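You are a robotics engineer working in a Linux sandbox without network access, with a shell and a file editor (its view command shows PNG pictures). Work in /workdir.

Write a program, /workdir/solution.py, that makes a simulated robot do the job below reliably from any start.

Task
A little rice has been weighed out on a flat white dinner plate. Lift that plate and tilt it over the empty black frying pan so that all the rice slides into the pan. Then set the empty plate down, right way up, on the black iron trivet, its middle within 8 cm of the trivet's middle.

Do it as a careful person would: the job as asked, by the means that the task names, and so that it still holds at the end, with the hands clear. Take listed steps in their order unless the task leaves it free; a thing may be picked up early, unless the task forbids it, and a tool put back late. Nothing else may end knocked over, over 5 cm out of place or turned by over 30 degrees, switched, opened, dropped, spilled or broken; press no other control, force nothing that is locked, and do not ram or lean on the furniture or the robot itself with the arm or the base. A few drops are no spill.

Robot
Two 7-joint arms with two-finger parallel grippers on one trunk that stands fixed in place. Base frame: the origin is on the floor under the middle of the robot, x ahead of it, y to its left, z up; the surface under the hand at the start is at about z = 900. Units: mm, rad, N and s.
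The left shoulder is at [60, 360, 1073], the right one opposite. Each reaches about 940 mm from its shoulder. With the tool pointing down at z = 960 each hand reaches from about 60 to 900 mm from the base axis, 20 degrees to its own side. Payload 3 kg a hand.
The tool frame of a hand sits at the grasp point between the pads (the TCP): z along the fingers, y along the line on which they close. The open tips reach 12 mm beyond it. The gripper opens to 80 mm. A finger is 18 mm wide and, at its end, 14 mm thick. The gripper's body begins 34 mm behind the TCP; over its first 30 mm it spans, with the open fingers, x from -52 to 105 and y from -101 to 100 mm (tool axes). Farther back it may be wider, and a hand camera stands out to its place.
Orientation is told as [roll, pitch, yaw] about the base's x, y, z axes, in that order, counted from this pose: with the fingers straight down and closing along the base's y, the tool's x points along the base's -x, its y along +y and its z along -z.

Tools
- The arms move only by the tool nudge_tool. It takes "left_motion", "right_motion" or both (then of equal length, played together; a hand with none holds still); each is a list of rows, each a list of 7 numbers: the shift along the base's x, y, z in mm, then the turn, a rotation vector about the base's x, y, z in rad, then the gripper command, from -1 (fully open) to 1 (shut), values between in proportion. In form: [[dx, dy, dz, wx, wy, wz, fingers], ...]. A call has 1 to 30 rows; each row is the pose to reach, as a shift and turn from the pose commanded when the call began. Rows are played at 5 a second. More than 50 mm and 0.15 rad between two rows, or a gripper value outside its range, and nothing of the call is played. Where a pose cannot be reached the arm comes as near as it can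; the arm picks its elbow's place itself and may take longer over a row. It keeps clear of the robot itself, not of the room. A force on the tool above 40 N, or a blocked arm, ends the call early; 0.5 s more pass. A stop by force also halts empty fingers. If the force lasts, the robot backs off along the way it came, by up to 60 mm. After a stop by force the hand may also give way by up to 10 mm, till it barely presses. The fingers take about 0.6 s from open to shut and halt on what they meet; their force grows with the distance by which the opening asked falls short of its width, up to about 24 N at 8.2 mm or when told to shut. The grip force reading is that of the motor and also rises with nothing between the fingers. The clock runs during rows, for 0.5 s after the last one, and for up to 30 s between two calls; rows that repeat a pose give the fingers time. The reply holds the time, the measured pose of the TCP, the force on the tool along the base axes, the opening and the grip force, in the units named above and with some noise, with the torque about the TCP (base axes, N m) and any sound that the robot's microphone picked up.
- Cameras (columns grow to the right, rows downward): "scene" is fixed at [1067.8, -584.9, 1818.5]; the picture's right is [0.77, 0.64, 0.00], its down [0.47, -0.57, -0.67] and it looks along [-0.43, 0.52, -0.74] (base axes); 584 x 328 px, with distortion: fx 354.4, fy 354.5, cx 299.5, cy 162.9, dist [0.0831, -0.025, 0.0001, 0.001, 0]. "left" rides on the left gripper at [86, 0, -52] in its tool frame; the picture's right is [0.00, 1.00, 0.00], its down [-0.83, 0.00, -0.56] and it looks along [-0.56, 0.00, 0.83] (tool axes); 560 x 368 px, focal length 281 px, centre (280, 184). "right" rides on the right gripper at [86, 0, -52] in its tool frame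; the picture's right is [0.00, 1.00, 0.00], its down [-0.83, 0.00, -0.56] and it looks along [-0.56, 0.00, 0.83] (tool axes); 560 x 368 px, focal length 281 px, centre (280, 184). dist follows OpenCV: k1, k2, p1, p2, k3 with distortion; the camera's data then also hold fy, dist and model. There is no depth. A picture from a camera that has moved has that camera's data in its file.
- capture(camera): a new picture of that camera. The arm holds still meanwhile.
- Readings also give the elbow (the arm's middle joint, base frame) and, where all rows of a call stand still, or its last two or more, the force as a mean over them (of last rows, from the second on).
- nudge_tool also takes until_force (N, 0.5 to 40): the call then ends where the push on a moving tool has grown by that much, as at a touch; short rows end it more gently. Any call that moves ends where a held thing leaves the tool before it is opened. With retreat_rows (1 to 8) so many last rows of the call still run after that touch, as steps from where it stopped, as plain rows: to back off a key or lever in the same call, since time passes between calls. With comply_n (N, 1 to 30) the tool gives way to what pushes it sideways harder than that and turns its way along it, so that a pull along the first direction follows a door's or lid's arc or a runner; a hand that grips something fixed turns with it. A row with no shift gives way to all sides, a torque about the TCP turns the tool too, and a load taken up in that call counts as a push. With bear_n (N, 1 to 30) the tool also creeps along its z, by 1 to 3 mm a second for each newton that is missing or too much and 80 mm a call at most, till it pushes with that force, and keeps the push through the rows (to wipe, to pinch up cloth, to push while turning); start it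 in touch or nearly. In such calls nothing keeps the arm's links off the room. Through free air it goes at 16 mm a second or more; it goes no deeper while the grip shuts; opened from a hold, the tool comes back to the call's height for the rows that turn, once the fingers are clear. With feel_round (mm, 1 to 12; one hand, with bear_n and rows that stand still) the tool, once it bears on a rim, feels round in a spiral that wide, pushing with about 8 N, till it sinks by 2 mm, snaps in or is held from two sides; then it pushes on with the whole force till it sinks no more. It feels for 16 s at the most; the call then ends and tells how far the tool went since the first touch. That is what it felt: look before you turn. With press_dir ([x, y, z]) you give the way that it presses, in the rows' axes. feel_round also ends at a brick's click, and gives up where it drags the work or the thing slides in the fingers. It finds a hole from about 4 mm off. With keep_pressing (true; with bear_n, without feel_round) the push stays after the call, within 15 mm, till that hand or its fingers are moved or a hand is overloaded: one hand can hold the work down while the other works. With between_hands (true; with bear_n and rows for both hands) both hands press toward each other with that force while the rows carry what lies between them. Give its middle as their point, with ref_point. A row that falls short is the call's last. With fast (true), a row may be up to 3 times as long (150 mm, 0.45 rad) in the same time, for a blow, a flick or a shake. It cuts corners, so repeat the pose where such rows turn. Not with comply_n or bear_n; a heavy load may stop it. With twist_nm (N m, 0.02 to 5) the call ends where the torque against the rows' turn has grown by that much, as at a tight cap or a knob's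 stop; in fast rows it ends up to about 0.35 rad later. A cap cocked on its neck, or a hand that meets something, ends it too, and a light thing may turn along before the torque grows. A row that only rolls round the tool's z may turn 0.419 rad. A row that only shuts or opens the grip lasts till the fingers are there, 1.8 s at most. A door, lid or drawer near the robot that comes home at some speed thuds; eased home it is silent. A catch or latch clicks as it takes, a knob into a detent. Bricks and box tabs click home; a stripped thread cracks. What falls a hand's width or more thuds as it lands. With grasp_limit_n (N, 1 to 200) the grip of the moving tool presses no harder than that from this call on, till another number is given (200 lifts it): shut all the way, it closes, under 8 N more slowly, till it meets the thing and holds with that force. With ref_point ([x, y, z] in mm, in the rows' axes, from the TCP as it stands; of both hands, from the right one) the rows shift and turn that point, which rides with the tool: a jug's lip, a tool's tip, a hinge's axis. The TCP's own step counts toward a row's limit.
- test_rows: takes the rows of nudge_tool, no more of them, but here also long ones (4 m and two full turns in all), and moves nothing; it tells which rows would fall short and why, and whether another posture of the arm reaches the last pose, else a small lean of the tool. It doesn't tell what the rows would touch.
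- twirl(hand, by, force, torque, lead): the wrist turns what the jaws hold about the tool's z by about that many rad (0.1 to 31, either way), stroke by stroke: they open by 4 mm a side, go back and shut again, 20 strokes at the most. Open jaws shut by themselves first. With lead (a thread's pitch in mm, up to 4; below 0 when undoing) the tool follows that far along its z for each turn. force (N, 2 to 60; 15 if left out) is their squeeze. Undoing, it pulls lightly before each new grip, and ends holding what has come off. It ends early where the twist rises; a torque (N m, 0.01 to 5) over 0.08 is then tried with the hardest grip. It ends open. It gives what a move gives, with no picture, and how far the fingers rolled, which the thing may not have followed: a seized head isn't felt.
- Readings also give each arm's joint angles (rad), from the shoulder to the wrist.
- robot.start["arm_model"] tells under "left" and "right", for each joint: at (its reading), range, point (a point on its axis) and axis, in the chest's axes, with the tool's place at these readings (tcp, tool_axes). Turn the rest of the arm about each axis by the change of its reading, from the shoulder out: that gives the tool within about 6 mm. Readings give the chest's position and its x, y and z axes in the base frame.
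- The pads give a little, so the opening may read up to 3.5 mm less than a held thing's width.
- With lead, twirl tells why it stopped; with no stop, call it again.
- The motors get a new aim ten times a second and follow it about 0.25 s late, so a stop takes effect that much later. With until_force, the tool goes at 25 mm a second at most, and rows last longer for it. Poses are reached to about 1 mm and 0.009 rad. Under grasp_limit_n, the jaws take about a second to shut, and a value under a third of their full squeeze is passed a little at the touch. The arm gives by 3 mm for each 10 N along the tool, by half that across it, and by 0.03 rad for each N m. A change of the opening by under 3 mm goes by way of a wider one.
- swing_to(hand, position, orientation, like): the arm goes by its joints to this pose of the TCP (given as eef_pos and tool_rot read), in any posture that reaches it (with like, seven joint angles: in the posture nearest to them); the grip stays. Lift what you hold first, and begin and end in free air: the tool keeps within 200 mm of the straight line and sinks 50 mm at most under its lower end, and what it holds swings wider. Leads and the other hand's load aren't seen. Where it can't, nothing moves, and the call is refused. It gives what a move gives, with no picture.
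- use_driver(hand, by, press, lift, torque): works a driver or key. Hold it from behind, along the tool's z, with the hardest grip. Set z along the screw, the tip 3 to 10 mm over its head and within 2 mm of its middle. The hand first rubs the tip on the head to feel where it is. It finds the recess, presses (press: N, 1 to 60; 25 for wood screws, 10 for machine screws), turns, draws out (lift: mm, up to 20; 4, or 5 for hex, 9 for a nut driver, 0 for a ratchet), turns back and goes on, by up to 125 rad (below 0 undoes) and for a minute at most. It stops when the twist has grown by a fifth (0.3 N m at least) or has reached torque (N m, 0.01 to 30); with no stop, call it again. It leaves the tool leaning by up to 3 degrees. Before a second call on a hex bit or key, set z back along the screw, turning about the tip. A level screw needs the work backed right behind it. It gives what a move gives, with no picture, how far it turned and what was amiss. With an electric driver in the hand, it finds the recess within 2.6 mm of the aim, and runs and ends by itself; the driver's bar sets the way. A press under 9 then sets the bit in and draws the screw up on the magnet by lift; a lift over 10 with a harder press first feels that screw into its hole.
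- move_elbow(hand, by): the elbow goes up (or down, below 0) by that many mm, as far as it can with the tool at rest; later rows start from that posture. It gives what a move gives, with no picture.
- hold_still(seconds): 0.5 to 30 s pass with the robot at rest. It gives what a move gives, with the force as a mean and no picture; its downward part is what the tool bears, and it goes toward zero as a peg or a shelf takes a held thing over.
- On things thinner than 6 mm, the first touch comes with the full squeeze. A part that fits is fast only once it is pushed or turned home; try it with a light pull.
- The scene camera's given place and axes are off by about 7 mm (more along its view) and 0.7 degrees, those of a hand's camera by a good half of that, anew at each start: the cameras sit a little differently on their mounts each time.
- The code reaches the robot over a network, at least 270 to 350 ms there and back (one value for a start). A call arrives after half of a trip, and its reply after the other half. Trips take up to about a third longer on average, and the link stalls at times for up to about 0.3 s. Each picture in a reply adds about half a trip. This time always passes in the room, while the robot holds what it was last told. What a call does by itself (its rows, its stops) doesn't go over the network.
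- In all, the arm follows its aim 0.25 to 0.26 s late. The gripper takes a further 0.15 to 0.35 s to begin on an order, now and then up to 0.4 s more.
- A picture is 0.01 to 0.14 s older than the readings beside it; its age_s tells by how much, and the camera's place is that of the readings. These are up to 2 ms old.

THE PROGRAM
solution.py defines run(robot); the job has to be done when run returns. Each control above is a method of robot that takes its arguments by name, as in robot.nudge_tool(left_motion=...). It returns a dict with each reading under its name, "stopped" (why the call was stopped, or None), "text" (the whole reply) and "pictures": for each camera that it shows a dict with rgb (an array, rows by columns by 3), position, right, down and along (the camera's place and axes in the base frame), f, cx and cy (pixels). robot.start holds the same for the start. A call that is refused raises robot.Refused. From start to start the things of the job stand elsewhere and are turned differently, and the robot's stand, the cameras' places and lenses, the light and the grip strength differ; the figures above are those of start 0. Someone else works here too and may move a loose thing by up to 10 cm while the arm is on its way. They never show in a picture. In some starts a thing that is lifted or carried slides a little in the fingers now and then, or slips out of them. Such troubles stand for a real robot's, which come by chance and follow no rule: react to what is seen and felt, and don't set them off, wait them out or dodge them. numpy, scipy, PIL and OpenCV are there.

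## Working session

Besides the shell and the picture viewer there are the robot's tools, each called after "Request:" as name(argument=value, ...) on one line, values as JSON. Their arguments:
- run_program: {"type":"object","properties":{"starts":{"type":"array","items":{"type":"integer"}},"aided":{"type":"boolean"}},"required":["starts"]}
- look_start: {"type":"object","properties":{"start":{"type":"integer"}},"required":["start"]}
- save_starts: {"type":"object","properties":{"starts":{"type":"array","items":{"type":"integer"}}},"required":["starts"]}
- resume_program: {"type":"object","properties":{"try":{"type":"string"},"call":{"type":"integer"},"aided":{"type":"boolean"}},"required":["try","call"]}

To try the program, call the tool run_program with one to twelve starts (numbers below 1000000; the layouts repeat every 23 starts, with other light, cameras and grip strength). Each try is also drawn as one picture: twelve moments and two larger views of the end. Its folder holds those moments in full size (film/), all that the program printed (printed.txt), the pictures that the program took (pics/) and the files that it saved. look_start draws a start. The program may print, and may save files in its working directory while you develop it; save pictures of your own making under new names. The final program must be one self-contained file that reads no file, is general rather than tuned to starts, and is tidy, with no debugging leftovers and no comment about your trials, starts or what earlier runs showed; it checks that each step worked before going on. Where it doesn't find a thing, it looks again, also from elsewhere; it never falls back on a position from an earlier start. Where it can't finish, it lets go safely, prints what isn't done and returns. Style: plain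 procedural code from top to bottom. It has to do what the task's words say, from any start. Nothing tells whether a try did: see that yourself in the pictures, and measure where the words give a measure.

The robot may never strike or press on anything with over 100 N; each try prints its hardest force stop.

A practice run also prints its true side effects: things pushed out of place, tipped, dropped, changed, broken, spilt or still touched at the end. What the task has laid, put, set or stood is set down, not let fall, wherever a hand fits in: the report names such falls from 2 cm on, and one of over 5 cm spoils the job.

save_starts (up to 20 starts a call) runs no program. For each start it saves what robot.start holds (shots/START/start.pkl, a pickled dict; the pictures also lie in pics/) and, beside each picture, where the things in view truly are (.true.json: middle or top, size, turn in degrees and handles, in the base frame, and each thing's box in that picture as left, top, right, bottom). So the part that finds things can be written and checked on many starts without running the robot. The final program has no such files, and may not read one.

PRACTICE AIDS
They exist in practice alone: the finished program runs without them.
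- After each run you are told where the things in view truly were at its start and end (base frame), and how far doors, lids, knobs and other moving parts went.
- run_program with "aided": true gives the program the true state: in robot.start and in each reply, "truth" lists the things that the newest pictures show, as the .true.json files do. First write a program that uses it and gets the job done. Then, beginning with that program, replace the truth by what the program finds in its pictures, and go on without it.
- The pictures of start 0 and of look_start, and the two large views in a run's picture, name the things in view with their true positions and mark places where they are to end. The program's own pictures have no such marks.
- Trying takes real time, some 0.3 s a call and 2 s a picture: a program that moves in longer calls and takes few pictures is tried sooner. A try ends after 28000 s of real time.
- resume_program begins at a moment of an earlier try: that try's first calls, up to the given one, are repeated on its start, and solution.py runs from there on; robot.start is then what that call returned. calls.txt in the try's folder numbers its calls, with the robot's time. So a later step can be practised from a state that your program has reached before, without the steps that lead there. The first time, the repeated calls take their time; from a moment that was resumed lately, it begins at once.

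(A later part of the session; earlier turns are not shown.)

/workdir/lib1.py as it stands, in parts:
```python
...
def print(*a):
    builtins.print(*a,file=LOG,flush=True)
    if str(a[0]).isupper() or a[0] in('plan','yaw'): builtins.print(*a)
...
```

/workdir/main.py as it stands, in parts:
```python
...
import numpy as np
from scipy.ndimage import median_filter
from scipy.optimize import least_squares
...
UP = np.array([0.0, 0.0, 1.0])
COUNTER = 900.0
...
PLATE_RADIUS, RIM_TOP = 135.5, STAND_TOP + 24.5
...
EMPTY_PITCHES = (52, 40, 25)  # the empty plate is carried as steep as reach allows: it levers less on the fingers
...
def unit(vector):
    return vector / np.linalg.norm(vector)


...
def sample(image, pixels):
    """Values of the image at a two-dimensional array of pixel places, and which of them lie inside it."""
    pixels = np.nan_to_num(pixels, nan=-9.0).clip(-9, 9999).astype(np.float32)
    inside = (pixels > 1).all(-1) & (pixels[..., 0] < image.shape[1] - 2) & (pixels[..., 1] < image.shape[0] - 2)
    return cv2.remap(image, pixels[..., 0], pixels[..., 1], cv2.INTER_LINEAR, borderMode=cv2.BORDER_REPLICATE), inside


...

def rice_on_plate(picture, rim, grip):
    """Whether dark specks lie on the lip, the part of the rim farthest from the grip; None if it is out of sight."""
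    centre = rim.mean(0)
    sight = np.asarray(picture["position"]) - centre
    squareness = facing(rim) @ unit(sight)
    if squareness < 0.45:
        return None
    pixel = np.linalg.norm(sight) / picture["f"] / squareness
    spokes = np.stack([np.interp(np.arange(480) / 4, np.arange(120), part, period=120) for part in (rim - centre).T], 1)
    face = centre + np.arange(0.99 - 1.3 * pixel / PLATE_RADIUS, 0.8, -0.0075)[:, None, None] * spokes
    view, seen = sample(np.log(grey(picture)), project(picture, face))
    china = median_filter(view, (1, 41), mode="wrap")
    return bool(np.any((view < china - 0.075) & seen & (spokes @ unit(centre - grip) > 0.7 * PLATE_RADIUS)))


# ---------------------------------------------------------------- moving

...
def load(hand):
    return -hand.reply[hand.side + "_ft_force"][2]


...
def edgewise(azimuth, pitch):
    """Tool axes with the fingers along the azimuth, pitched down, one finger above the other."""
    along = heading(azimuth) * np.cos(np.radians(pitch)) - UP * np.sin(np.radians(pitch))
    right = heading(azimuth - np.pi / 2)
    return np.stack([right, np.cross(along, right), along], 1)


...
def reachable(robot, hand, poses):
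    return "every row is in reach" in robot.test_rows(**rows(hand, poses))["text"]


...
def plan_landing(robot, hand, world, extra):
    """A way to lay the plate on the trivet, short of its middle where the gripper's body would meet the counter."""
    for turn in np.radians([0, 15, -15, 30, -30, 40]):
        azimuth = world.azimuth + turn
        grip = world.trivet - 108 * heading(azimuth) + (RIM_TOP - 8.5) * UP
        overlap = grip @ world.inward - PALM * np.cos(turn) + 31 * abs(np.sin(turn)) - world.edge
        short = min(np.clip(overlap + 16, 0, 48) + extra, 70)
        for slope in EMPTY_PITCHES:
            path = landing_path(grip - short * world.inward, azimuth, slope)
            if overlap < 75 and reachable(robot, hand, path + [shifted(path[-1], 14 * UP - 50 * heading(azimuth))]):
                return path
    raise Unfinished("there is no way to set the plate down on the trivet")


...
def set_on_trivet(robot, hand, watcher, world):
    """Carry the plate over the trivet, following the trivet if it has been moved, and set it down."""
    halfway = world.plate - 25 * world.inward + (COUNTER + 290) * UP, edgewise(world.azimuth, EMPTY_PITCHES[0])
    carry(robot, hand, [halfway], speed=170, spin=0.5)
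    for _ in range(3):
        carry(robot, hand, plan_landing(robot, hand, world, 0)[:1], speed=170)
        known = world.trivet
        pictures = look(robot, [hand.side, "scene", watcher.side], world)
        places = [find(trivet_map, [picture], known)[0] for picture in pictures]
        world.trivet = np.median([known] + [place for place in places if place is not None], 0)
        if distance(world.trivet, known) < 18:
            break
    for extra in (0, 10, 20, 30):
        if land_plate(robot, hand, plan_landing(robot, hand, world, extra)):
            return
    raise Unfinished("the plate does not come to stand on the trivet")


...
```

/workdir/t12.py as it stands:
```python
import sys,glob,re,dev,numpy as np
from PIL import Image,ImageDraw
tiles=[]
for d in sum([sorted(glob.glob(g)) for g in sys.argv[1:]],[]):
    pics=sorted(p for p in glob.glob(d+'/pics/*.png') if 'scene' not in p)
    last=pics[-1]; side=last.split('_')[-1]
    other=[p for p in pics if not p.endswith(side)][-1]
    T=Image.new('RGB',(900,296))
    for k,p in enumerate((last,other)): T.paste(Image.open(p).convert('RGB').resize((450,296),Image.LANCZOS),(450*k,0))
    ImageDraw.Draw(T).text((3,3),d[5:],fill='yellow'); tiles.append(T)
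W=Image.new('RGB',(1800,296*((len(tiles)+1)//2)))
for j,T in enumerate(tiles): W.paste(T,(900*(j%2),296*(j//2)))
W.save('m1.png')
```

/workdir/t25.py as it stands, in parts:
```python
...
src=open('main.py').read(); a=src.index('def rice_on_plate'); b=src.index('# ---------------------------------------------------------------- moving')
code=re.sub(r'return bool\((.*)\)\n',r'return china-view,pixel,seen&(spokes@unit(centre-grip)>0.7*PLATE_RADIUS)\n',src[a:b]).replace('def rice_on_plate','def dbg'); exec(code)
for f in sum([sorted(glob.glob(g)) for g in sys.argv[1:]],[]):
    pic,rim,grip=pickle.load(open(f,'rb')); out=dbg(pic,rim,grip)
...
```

View /workdir/m0.png

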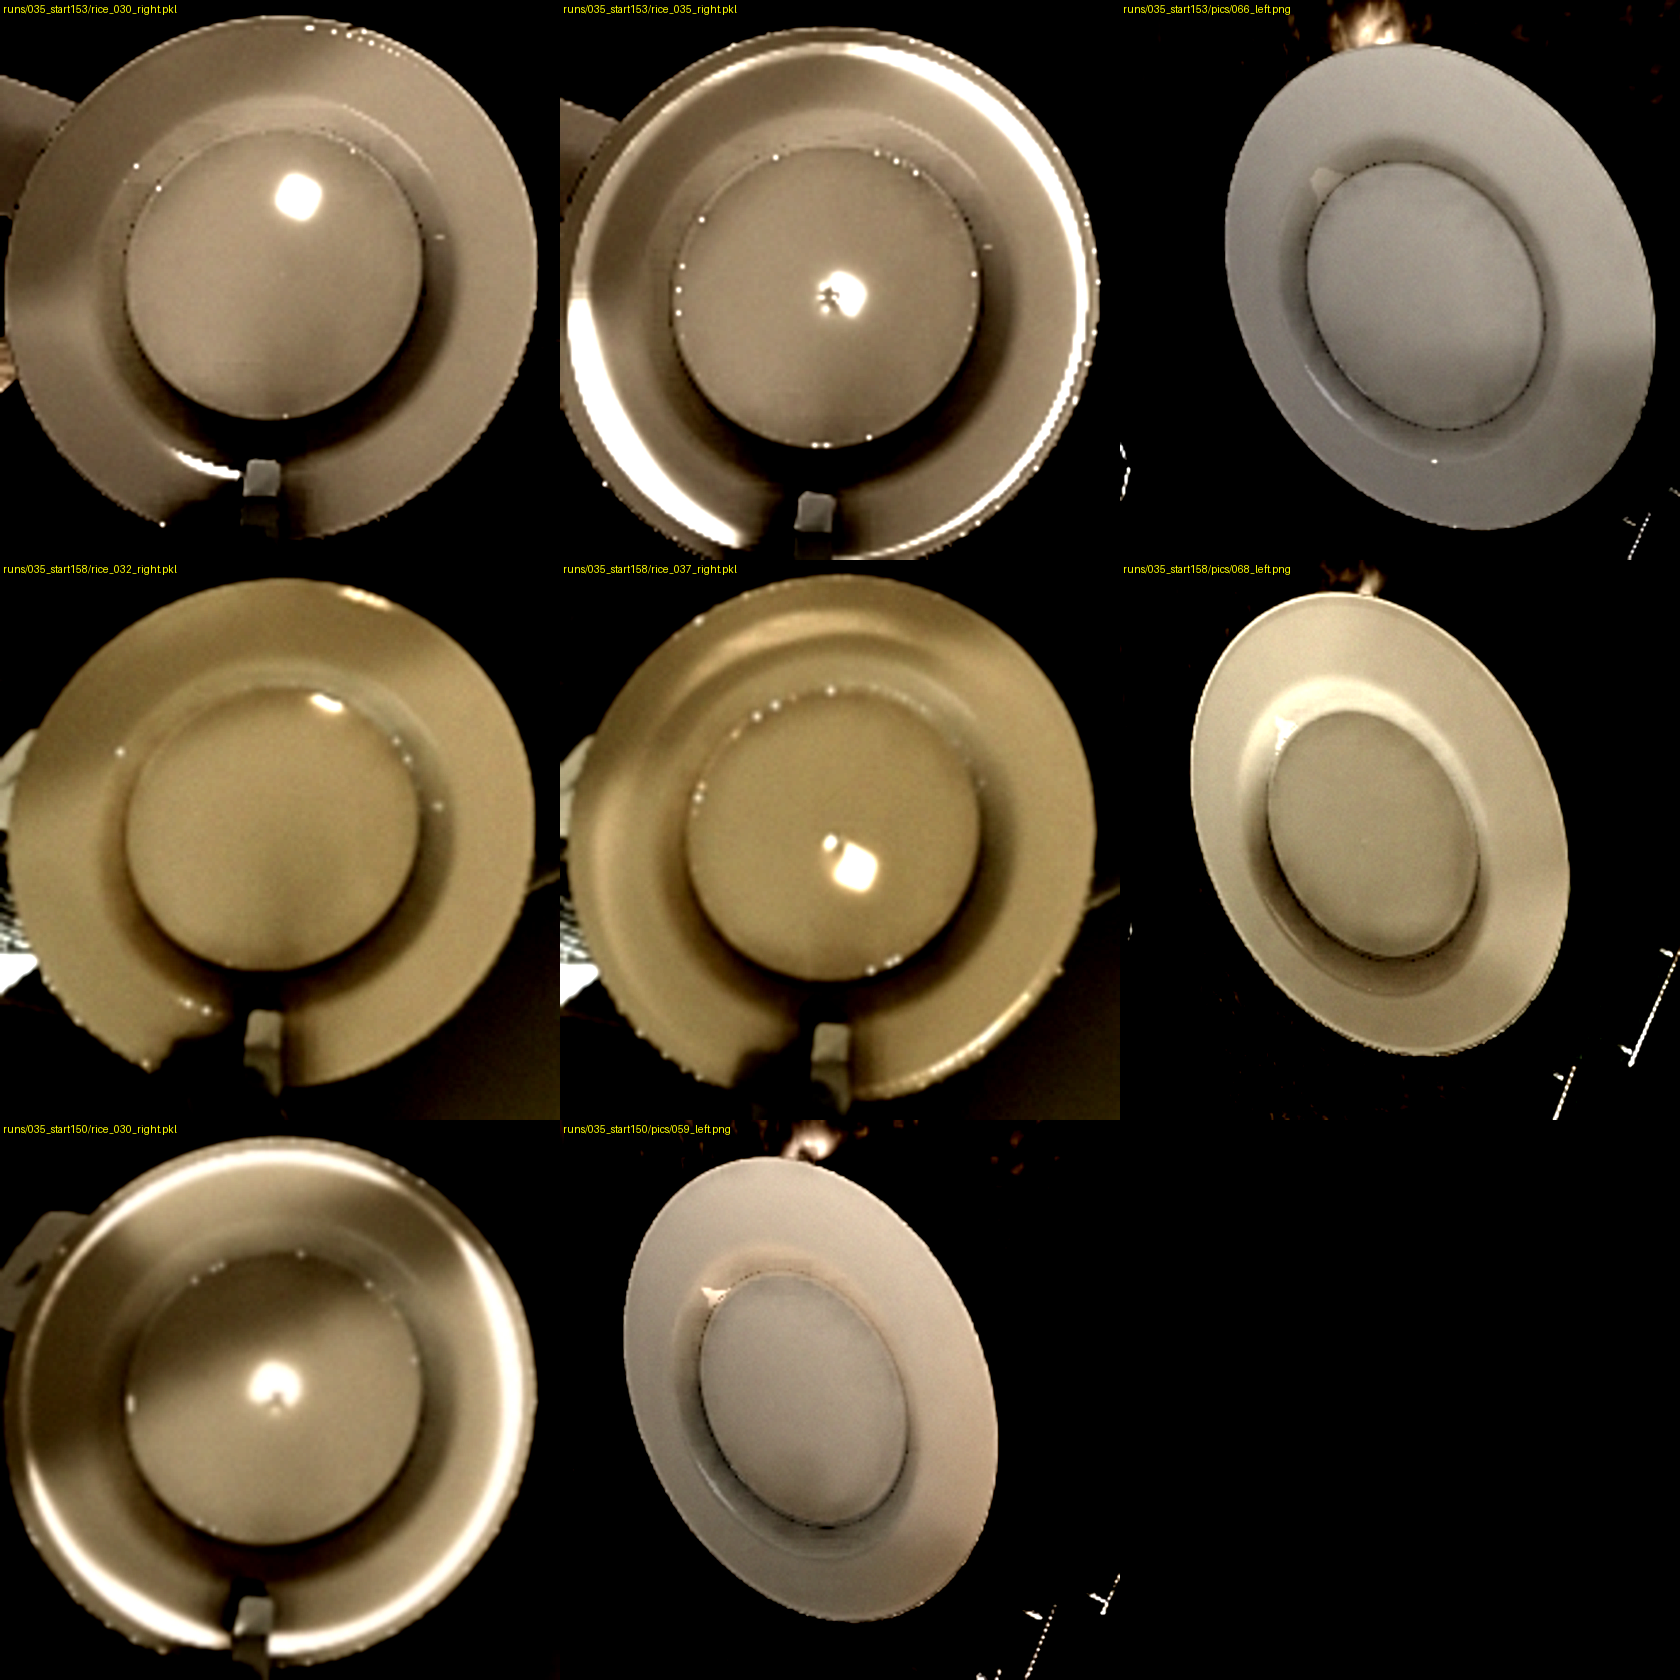

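```bash
cd /workdir && cat > t27.py <<'EOF'
import sys,pickle,glob,re,main
from main import *
from scipy.ndimage import percentile_filter
src=open('main.py').read(); a=src.index('def rice_on_plate'); b=src.index('# ---------------------------------------------------------------- moving')
code=re.sub(r'return bool\((.*)\)\n',r'return view,pixel,seen&(spokes@unit(centre-grip)>0.7*PLATE_RADIUS)\n',src[a:b]).replace('def rice_on_plate','def dbg'); exec(code)
for f in sum([sorted(glob.glob(g)) for g in sys.argv[1:]],[]):
    pic,rim,grip=pickle.load(open(f,'rb')); out=dbg(pic,rim,grip)
    if out is None: continue
    v,pixel,seen=out
    r=[round(((percentile_filter(v,p,(1,w),mode='wrap')-v)*seen).max()*100,1) for p,w in ((50,41),(40,41),(30,41),(30,61),(50,61))]
    if r[0]>4.5: print(f[5:].ljust(40),r)
EOF
python3 t27.py 'runs/029_*/rice*.pkl' 'runs/033_*/rice*.pkl' 'runs/034_*/rice*.pkl' 'runs/035_*/rice*.pkl' 2>&1 | sed 's/np.float32//g;s/np.float64//g'
```

```text
029_start126/rice_029_right.pkl          [(5.5), (5.4), (5.1), (5.5), (6.5)]
029_start129/rice_029_right.pkl          [(9.0), (8.8), (8.2), (8.8), (15.1)]
029_start135/rice_031_right.pkl          [(16.3), (16.0), (14.8), (16.2), (17.5)]
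033_start122/rice_034_right.pkl          [(4.7), (3.1), (2.5), (2.3), (6.8)]
033_start145/rice_035_right.pkl          [(4.6), (4.1), (3.8), (3.8), (4.7)]
034_start122/rice_088_right.pkl          [(5.9), (4.8), (3.4), (5.3), (6.3)]
034_start122/rice_092_right.pkl          [(11.5), (10.5), (9.2), (10.6), (14.5)]
034_start125/rice_030_right.pkl          [(5.4), (4.9), (4.2), (5.2), (6.5)]
034_start129/rice_030_right.pkl          [(7.1), (5.0), (2.0), (2.8), (7.1)]
034_start129/rice_034_right.pkl          [(5.2), (2.9), (1.9), (3.1), (5.9)]
035_start150/rice_030_right.pkl          [(5.7), (4.1), (3.3), (4.3), (22.4)]
035_start153/rice_030_right.pkl          [(8.7), (5.4), (2.9), (2.8), (8.7)]
035_start153/rice_035_right.pkl          [(5.8), (4.6), (3.4), (5.6), (11.4)]
035_start158/rice_032_right.pkl          [(8.8), (6.6), (4.1), (5.0), (11.3)]
035_start158/rice_037_right.pkl          [(5.3), (4.2), (2.6), (4.9), (7.8)]
```

```bash
cd /workdir && python3 - <<'EOF'
s=open('main.py').read()
def rep(a,b):
    global s
    assert s.count(a)==1,(a,s.count(a))
    s=s.replace(a,b)
rep("import median_filter","import percentile_filter")
rep('''china = median_filter(view, (1, 41), mode="wrap")''','''china = percentile_filter(view, 30, (1, 41), mode="wrap")  # the plain glaze, without its glints''')
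rep("view < china - 0.075","view < china - 0.065")
rep('''    halfway = world.plate - 25 * world.inward + (COUNTER + 290) * UP, edgewise(world.azimuth, EMPTY_PITCHES[0])
''','''    for slope in EMPTY_PITCHES:
        halfway = world.plate - 25 * world.inward + (COUNTER + 290) * UP, edgewise(world.azimuth, slope)
        if reachable(robot, hand, [halfway]):
            break
''')
open('main.py','w').write(s)
EOF
awk 'length>120' main.py; cp main.py solution.py; cp main.py main_036.py; python3 -m pyflakes solution.py 2>&1 | head; sed -n 640,790p main.py
```

```text
python3.13: No module named pyflakes
            carry(robot, hand, [between(hand.pose, pour.over, 1 / legs_to_go)], speed=120)
            picture = check_level(robot, hand, watcher, world)
        pan, _ = find(pan_map, [picture], world.pan)
        if pan is None:
            pan, _ = find(pan_map, look(robot, [hand.side, "scene"], world), world.pan)
        if pan is None:
            carry(robot, hand, [lifted], speed=120)
            pan, _ = find(pan_map, look(robot, [watcher.side, "scene"], world))
            if pan is None:
                raise Unfinished("the pan is not seen any more")
            if distance(pan, world.pan) < 18:
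                carry(robot, hand, [pour.over], speed=120)
        if distance(pan, world.pan) < 18:
            return pour
        world.pan = pan
    raise Unfinished("the pan does not stay in its place")


def shake(robot, hand, pitch, strength):
    """Swing the hanging plate from the wrist, so that the grains on its lip fall off."""
    azimuth = azimuth_of(hand)
    ends = [(hand.pose[0] + end * 24 * heading(azimuth), edgewise(azimuth, pitch - end * 4.2))
            for end in (strength, -strength)]
    play(robot, hand, ends * 3 + [hand.pose] * 2)


def rice_seen(robot, hand, watcher, world):
    """Whether rice is seen on the held plate."""
    for camera in (watcher.side, "scene"):
        picture = look(robot, [camera], world)[0]
        rim = held_plate(picture, hand.pose)
        rice = None if rim is None else rice_on_plate(picture, rim, hand.pose[0])
        if rice is not None:
            return rice
    return False


def pour_rice(robot, hand, watcher, world):
    """Tip the plate on past upright, shake off what clings, and look whether it is empty."""
    pour = go_over_pan(robot, hand, watcher, world)
    carry(robot, hand, pour.tipping, spin=0.4)
    for strength in (0.65 if pour.steepest > 110 else 1.0, 1.0):
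        carry(robot, hand, pour.emptying, spin=0.27)
        shake(robot, hand, pour.steepest, strength)
        carry(robot, hand, pour.rising, speed=170, spin=0.5)
        world.poured = not rice_seen(robot, hand, watcher, world)
        if world.poured:
            return


def landing_path(grip, azimuth, slope):
    """From the carry at this pitch down to level: the plate's far side stays low while the hand comes down."""
    carried = 20 + 1.6 * slope, 165 + 2 * slope, slope
    stages = [carried, (60, 160, 25), (20, 85, 5), (6, 38, 5), (0, 14, 7), (0, -6, 8)]
    return [(grip + ahead * heading(azimuth) + up * UP, edgewise(azimuth, pitch)) for ahead, up, pitch in stages]


def plan_landing(robot, hand, world, extra):
    """A way to lay the plate on the trivet, short of its middle where the gripper's body would meet the counter."""
    for turn in np.radians([0, 15, -15, 30, -30, 40]):
        azimuth = world.azimuth + turn
        grip = world.trivet - 108 * heading(azimuth) + (RIM_TOP - 8.5) * UP
        overlap = grip @ world.inward - PALM * np.cos(turn) + 31 * abs(np.sin(turn)) - world.edge
        short = min(np.clip(overlap + 16, 0, 48) + extra, 70)
        for slope in EMPTY_PITCHES:
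            path = landing_path(grip - short * world.inward, azimuth, slope)
            if overlap < 75 and reachable(robot, hand, path + [shifted(path[-1], 14 * UP - 50 * heading(azimuth))]):
                return path
    raise Unfinished("there is no way to set the plate down on the trivet")


def land_plate(robot, hand, path):
    """Lower the plate by feel and let go once it stands; False, and up again, if it does not come to stand."""
    move(robot, hand, path[1:3], speed=90)
    move(robot, hand, path[3:5], speed=25, until_force=9)
    if hand.pose[0][2] < path[4][0][2] + 6 and settle(robot, hand, path[5]):
        withdraw(robot, hand)
        return True
    carry(robot, hand, path[2::-1], speed=80)
    return False


def set_on_trivet(robot, hand, watcher, world):
    """Carry the plate over the trivet, following the trivet if it has been moved, and set it down."""
    for slope in EMPTY_PITCHES:
        halfway = world.plate - 25 * world.inward + (COUNTER + 290) * UP, edgewise(world.azimuth, slope)
        if reachable(robot, hand, [halfway]):
            break
    carry(robot, hand, [halfway], speed=170, spin=0.5)
    for _ in range(3):
        carry(robot, hand, plan_landing(robot, hand, world, 0)[:1], speed=170)
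        known = world.trivet
        pictures = look(robot, [hand.side, "scene", watcher.side], world)
        places = [find(trivet_map, [picture], known)[0] for picture in pictures]
        world.trivet = np.median([known] + [place for place in places if place is not None], 0)
        if distance(world.trivet, known) < 18:
            break
    for extra in (0, 10, 20, 30):
        if land_plate(robot, hand, plan_landing(robot, hand, world, extra)):
            return
    raise Unfinished("the plate does not come to stand on the trivet")


def plate_on_trivet(robot, hand, world):
    """Whether the plate is seen standing level over the trivet's middle."""
    hand.opening = 80
    move(robot, hand, [viewing_pose(world.trivet, azimuth_of(hand))])
    for camera in (hand.side, "scene"):
        rim = lying_plate(look(robot, [camera], world)[0], world.trivet)
        if rim is not None:
            world.plate = rim.mean(0) * [1, 1, 0]
            return distance(world.plate, world.trivet) < 75 and facing(rim)[2] > np.cos(np.radians(5))
    return False


def run(robot):
    hands = {side: SimpleNamespace(side=side, pose=measured_pose(robot.start, side), opening=80, reply=robot.start)
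             for side in SHOULDERS}
    world = SimpleNamespace(edge=None, rim_top=RIM_TOP, grip=None, trims={}, poured=False)
    hand = None
    try:
        survey(robot, hands, world)
        hand, watcher = choose_hands(hands, world)
        post_watcher(robot, watcher, world)
        if not swing(robot, hand, viewing_pose(world.plate, world.azimuth), LEVEL_POSTURES[hand.side]):
            raise Unfinished("the hand cannot get to the plate")
        for _ in range(4):
            try:
                take_plate(robot, hand, watcher, world)
                if not world.poured:
                    pour_rice(robot, hand, watcher, world)
                set_on_trivet(robot, hand, watcher, world)
            except Slipped as trouble:
                print(f"Taking the plate anew: {trouble}.")
                withdraw(robot, hand)
                continue
            if plate_on_trivet(robot, hand, world):
                print("Done." if world.poured else "Not done: some rice seems to cling to the plate still.")
                return
        raise Unfinished("the plate did not get to the trivet in four tries")
    except Unfinished as trouble:
        if hand is not None and holds_plate(hand):
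            if put_back(robot, hand, world):
                withdraw(robot, hand)
            else:
                print("The plate could not be put back and is still held.")
        undone = ("" if world.poured else "pouring the rice and ") + "setting the plate on the trivet"
        print(f"Not done: {undone}, because {trouble}.")
```

Request:
run_program(starts=[300,301,302,303,304,305,306,307,308,309,310,311])

```text
start 300: the program ran to its end; ended at 116 s after 53 calls; force stops 0; side effects: none; picture: runs/036_start300/film.png
truly, at the start (base frame, mm): dinner plate middle [699.0, 79.0, 930.0], turned -135.0 degrees; frying pan middle [565.0, -257.0, 943.0], turned -40.0 degrees; trivet top [907.0, 312.0, 918.0], turned 118.0 degrees; chilli middle [820.0, -141.0, 939.0], turned 25.0 degrees
truly, at the end (base frame, mm): dinner plate middle [903.0, 313.0, 930.0], turned -135.0 degrees; frying pan middle [565.0, -257.0, 943.0], turned -40.0 degrees; trivet top [907.0, 312.0, 918.0], turned 118.0 degrees; trivet middle [907.0, 312.0, 909.0], turned 118.0 degrees; kitchen scale tare button middle [586.0, 114.0, 919.0], slid to -0.0 (shut 0.0, open 2.0); kitchen scale middle [686.0, 92.0, 909.0], turned -135.0 degrees
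truly, parts that move: kitchen scale tare button slides from 0 (shut) to 2 (open) mm: -0 at the start, -0 to -0 on the way, -0 at the end; left crockery cupboard door turns from 0 (shut) to 108 (open) degrees: 0 at the start, 0 to 0 on the way, 0 at the end
Done.

start 301: the program ran to its end; ended at 103 s after 48 calls; force stops 0; side effects: none; picture: runs/036_start301/film.png
truly, at the start (base frame, mm): dinner plate middle [663.0, 115.0, 930.0], turned -135.0 degrees; frying pan middle [462.0, -305.0, 943.0], turned -63.0 degrees; trivet top [868.0, 313.0, 918.0], turned 45.0 degrees; chilli middle [785.0, -106.0, 939.0], turned 25.0 degrees; kitchen scale middle [651.0, 127.0, 909.0], turned -135.0 degrees
truly, at the end (base frame, mm): dinner plate middle [846.0, 330.0, 930.0], turned -136.0 degrees; frying pan middle [462.0, -305.0, 943.0], turned -63.0 degrees; trivet top [868.0, 313.0, 918.0], turned 45.0 degrees; trivet middle [868.0, 313.0, 909.0], turned 45.0 degrees; kitchen scale middle [651.0, 127.0, 909.0], turned -135.0 degrees
truly, parts that move: kitchen scale tare button slides from 0 (shut) to 2 (open) mm: -0 at the start, -0 to -0 on the way, -0 at the end; left crockery cupboard door turns from 0 (shut) to 108 (open) degrees: 0 at the start, 0 to 0 on the way, 0 at the end
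Done.

start 302: the program ran to its end; ended at 99 s after 48 calls; force stops 0; side effects: none; picture: runs/036_start302/film.png
truly, at the start (base frame, mm): dinner plate middle [663.0, 115.0, 930.0], turned -135.0 degrees; frying pan middle [426.0, -225.0, 943.0], turned -136.0 degrees; trivet top [900.0, 390.0, 918.0], turned 127.0 degrees; kitchen scale middle [651.0, 127.0, 909.0], turned -135.0 degrees
truly, at the end (base frame, mm): dinner plate middle [900.0, 394.0, 930.0], turned -135.0 degrees; frying pan middle [426.0, -225.0, 943.0], turned -136.0 degrees; trivet top [900.0, 390.0, 918.0], turned 127.0 degrees; trivet middle [900.0, 390.0, 909.0], turned 127.0 degrees; kitchen scale middle [651.0, 127.0, 909.0], turned -135.0 degrees; kitchen scale tare button middle [551.0, 149.0, 919.0], slid to -0.0 (shut 0.0, open 2.0)
truly, parts that move: kitchen scale tare button slides from 0 (shut) to 2 (open) mm: -0 at the start, -0 to -0 on the way, -0 at the end; left crockery cupboard door turns from 0 (shut) to 108 (open) degrees: 0 at the start, 0 to 0 on the way, 0 at the end
Done.

start 303: the program ran to its end; ended at 105 s after 49 calls; force stops 0; side effects: none; picture: runs/036_start303/film.png
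truly, at the start (base frame, mm): dinner plate middle [663.0, 115.0, 930.0], turned -135.0 degrees; frying pan middle [432.0, -195.0, 943.0], turned 134.0 degrees; trivet top [905.0, 331.0, 918.0], turned -14.0 degrees; chilli middle [785.0, -106.0, 939.0], turned 25.0 degrees; kitchen scale middle [651.0, 127.0, 909.0], turned -135.0 degrees
truly, at the end (base frame, mm): dinner plate middle [880.0, 350.0, 930.0], turned -136.0 degrees; frying pan middle [432.0, -195.0, 943.0], turned 134.0 degrees; trivet top [905.0, 331.0, 918.0], turned -14.0 degrees; trivet middle [905.0, 331.0, 909.0], turned -14.0 degrees; kitchen scale middle [651.0, 127.0, 909.0], turned -135.0 degrees; kitchen scale tare button middle [551.0, 149.0, 919.0], slid to -0.0 (shut 0.0, open 2.0)
truly, parts that move: kitchen scale tare button slides from 0 (shut) to 2 (open) mm: -0 at the start, -0 to -0 on the way, -0 at the end; left crockery cupboard door turns from 0 (shut) to 108 (open) degrees: 0 at the start, 0 to 0 on the way, 0 at the end
Done.

start 304: the program ran to its end; ended at 118 s after 83 calls; force stops 0; side effects: none; picture: runs/036_start304/film.png
truly, at the start (base frame, mm): dinner plate middle [588.0, 150.0, 930.0], turned -90.0 degrees; frying pan middle [739.0, -327.0, 943.0], turned -6.0 degrees; trivet top [532.0, 426.0, 918.0], turned -102.0 degrees; trivet middle [532.0, 426.0, 909.0], turned -102.0 degrees; kitchen scale middle [570.0, 150.0, 909.0], turned -90.0 degrees; chilli middle [830.0, 80.0, 939.0], turned 70.0 degrees
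truly, at the end (base frame, mm): dinner plate middle [531.0, 419.0, 930.0], turned -62.0 degrees; frying pan middle [739.0, -327.0, 943.0], turned -6.0 degrees; trivet top [532.0, 426.0, 918.0], turned -102.0 degrees; kitchen scale tare button middle [484.0, 95.0, 919.0], slid to -0.0 (shut 0.0, open 2.0); kitchen scale middle [570.0, 150.0, 909.0], turned -90.0 degrees
truly, parts that move: kitchen scale tare button slides from 0 (shut) to 2 (open) mm: -0 at the start, -0 to -0 on the way, -0 at the end; left crockery cupboard door turns from 0 (shut) to 108 (open) degrees: 0 at the start, 0 to 0 on the way, 0 at the end
Done.

start 305: the program ran to its end; ended at 103 s after 50 calls; force stops 0; side effects: none; picture: runs/036_start305/film.png
truly, at the start (base frame, mm): dinner plate middle [663.0, 115.0, 930.0], turned -135.0 degrees; frying pan middle [543.0, -246.0, 943.0], turned -45.0 degrees; trivet top [940.0, 354.0, 918.0], turned -157.0 degrees; kitchen scale middle [651.0, 127.0, 909.0], turned -135.0 degrees
truly, at the end (base frame, mm): dinner plate middle [911.0, 379.0, 930.0], turned -135.0 degrees; frying pan middle [543.0, -246.0, 943.0], turned -45.0 degrees; trivet top [940.0, 354.0, 918.0], turned -157.0 degrees; trivet middle [940.0, 354.0, 909.0], turned -157.0 degrees; kitchen scale middle [651.0, 127.0, 909.0], turned -135.0 degrees
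truly, parts that move: kitchen scale tare button slides from 0 (shut) to 2 (open) mm: -0 at the start, -0 to -0 on the way, -0 at the end; left crockery cupboard door turns from 0 (shut) to 108 (open) degrees: 0 at the start, 0 to 0 on the way, 0 at the end
Done.

start 306: the program ran to its end; ended at 108 s after 53 calls; force stops 0; side effects: none; picture: runs/036_start306/film.png
truly, at the start (base frame, mm): dinner plate middle [699.0, 79.0, 930.0], turned -135.0 degrees; frying pan middle [390.0, -280.0, 943.0], turned 143.0 degrees; trivet top [896.0, 312.0, 918.0], turned 116.0 degrees; kitchen scale middle [686.0, 92.0, 909.0], turned -135.0 degrees
truly, at the end (base frame, mm): dinner plate middle [896.0, 300.0, 930.0], turned -135.0 degrees; frying pan middle [390.0, -280.0, 943.0], turned 143.0 degrees; trivet top [896.0, 312.0, 918.0], turned 116.0 degrees; trivet middle [896.0, 312.0, 909.0], turned 116.0 degrees; kitchen scale tare button middle [586.0, 114.0, 919.0], slid to -0.0 (shut 0.0, open 2.0); kitchen scale middle [686.0, 92.0, 909.0], turned -135.0 degrees
truly, parts that move: kitchen scale tare button slides from 0 (shut) to 2 (open) mm: -0 at the start, -0 to -0 on the way, -0 at the end; left crockery cupboard door turns from 0 (shut) to 108 (open) degrees: 0 at the start, 0 to 0 on the way, 0 at the end
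Done.

start 307: the program ran to its end; ended at 99 s after 51 calls; force stops 0; side effects: none; picture: runs/036_start307/film.png
truly, at the start (base frame, mm): dinner plate middle [699.0, 150.0, 930.0], turned -135.0 degrees; frying pan middle [529.0, -230.0, 943.0], turned -32.0 degrees; trivet top [937.0, 421.0, 918.0], turned 91.0 degrees; chilli middle [820.0, -71.0, 939.0], turned 25.0 degrees; kitchen scale middle [686.0, 163.0, 909.0], turned -135.0 degrees
truly, at the end (base frame, mm): dinner plate middle [941.0, 415.0, 930.0], turned -136.0 degrees; frying pan middle [529.0, -230.0, 943.0], turned -32.0 degrees; trivet top [937.0, 421.0, 918.0], turned 91.0 degrees; trivet middle [937.0, 421.0, 909.0], turned 91.0 degrees; kitchen scale middle [686.0, 163.0, 909.0], turned -135.0 degrees
truly, parts that move: kitchen scale tare button slides from 0 (shut) to 2 (open) mm: -0 at the start, -0 to -0 on the way, -0 at the end; left crockery cupboard door turns from 0 (shut) to 108 (open) degrees: 0 at the start, 0 to 0 on the way, 0 at the end
Done.

start 308: the program ran to its end; ended at 100 s after 49 calls; force stops 0; side effects: none; picture: runs/036_start308/film.png
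truly, at the start (base frame, mm): dinner plate middle [663.0, 115.0, 930.0], turned -135.0 degrees; frying pan middle [543.0, -246.0, 943.0], turned -45.0 degrees; trivet top [905.0, 362.0, 918.0], turned -15.0 degrees; chilli middle [785.0, -106.0, 939.0], turned 25.0 degrees
truly, at the end (base frame, mm): dinner plate middle [895.0, 370.0, 930.0], turned -135.0 degrees; frying pan middle [543.0, -246.0, 943.0], turned -45.0 degrees; trivet top [905.0, 362.0, 918.0], turned -15.0 degrees; trivet middle [905.0, 362.0, 909.0], turned -15.0 degrees; kitchen scale middle [651.0, 127.0, 909.0], turned -135.0 degrees
truly, parts that move: kitchen scale tare button slides from 0 (shut) to 2 (open) mm: -0 at the start, -0 to -0 on the way, -0 at the end; left crockery cupboard door turns from 0 (shut) to 108 (open) degrees: 0 at the start, 0 to 0 on the way, 0 at the end
Done.

start 309: the program ran to its end; ended at 101 s after 56 calls; force stops 0; side effects: none; picture: runs/036_start309/film.png
truly, at the start (base frame, mm): dinner plate middle [734.0, 115.0, 930.0], turned -135.0 degrees; frying pan middle [614.0, -246.0, 943.0], turned -45.0 degrees; trivet top [919.0, 325.0, 918.0], turned -131.0 degrees; kitchen scale tare button middle [622.0, 149.0, 919.0], slid to -0.0 (shut 0.0, open 2.0); kitchen scale middle [721.0, 127.0, 909.0], turned -135.0 degrees; chilli middle [856.0, -106.0, 939.0], turned 25.0 degrees
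truly, at the end (base frame, mm): dinner plate middle [923.0, 318.0, 930.0], turned -136.0 degrees; frying pan middle [614.0, -246.0, 943.0], turned -45.0 degrees; trivet top [919.0, 325.0, 918.0], turned -131.0 degrees; trivet middle [919.0, 325.0, 909.0], turned -131.0 degrees; kitchen scale middle [721.0, 127.0, 909.0], turned -135.0 degrees
truly, parts that move: kitchen scale tare button slides from 0 (shut) to 2 (open) mm: -0 at the start, -0 to -0 on the way, -0 at the end; left crockery cupboard door turns from 0 (shut) to 108 (open) degrees: 0 at the start, 0 to 0 on the way, 0 at the end
Done.

start 310: the program ran to its end; ended at 106 s after 53 calls; force stops 0; side effects: none; picture: runs/036_start310/film.png
truly, at the start (base frame, mm): dinner plate middle [663.0, 115.0, 930.0], turned -135.0 degrees; frying pan middle [439.0, -207.0, 943.0], turned -66.0 degrees; trivet top [882.0, 317.0, 918.0], turned 2.0 degrees; chilli middle [785.0, -106.0, 939.0], turned 25.0 degrees; kitchen scale middle [651.0, 127.0, 909.0], turned -135.0 degrees
truly, at the end (base frame, mm): dinner plate middle [864.0, 333.0, 930.0], turned -136.0 degrees; frying pan middle [439.0, -207.0, 943.0], turned -66.0 degrees; trivet top [882.0, 317.0, 918.0], turned 2.0 degrees; trivet middle [882.0, 317.0, 909.0], turned 2.0 degrees; kitchen scale middle [651.0, 127.0, 909.0], turned -135.0 degrees
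truly, parts that move: kitchen scale tare button slides from 0 (shut) to 2 (open) mm: -0 at the start, -0 to -0 on the way, -0 at the end; left crockery cupboard door turns from 0 (shut) to 108 (open) degrees: 0 at the start, 0 to 0 on the way, 0 at the end
Done.

start 311: the program ran to its end; ended at 102 s after 48 calls; force stops 0; side effects: none; picture: runs/036_start311/film.png
truly, at the start (base frame, mm): dinner plate middle [663.0, 44.0, 930.0], turned -135.0 degrees; frying pan middle [394.0, -274.0, 943.0], turned -130.0 degrees; trivet top [878.0, 294.0, 918.0], turned 126.0 degrees
truly, at the end (base frame, mm): dinner plate middle [892.0, 271.0, 930.0], turned -136.0 degrees; frying pan middle [394.0, -274.0, 943.0], turned -130.0 degrees; trivet top [878.0, 294.0, 918.0], turned 126.0 degrees; trivet middle [878.0, 294.0, 909.0], turned 126.0 degrees; kitchen scale middle [651.0, 57.0, 909.0], turned -135.0 degrees
truly, parts that move: kitchen scale tare button slides from 0 (shut) to 2 (open) mm: -0 at the start, -0 to -0 on the way, -0 at the end; left crockery cupboard door turns from 0 (shut) to 108 (open) degrees: 0 at the start, 0 to 0 on the way, 0 at the end
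Done.
```

```bash
cd /workdir && cmp main.py solution.py && python3 t12.py 'runs/036_*' && cut -c1-60 runs/036_start304/calls.txt | tail -55 | tr '\n' ';'
```

```text
29 57.8 s nudge_tool;30 60.2 s nudge_tool;31 64.4 s nudge_tool;32 64.7 s capture;33 65.5 s capture;34 66.3 s test_rows;35 70.1 s nudge_tool;36 70.4 s test_rows;37 70.7 s test_rows;38 71.0 s test_rows;39 71.2 s test_rows;40 71.5 s test_rows;41 71.8 s test_rows;42 72.1 s test_rows;43 72.4 s test_rows;44 72.7 s test_rows;45 73.0 s test_rows;46 73.3 s test_rows;47 73.6 s test_rows;48 77.5 s nudge_tool;49 77.8 s capture;50 78.3 s capture;51 78.7 s capture;52 79.5 s test_rows;53 79.8 s test_rows;54 80.1 s test_rows;55 80.4 s test_rows;56 80.7 s test_rows;57 81.0 s test_rows;58 83.2 s nudge_tool;59 83.4 s capture;60 83.9 s capture;61 84.3 s capture;62 85.1 s test_rows;63 85.4 s test_rows;64 85.7 s test_rows;65 86.0 s test_rows;66 86.2 s test_rows;67 86.5 s test_rows;68 86.8 s test_rows;69 87.1 s test_rows;70 87.4 s test_rows;71 87.7 s test_rows;72 88.0 s test_rows;73 91.1 s nudge_tool;74 95.2 s nudge_tool;75 97.9 s nudge_tool;76 99.3 s nudge_tool;77 101.7 s nudge_tool;78 104.0 s nudge_tool;79 104.3 s test_rows;80 112.2 s nudge_tool;81 114.2 s nudge_tool;82 117.0 s nudge_tool;83 117.3 s capture;
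```

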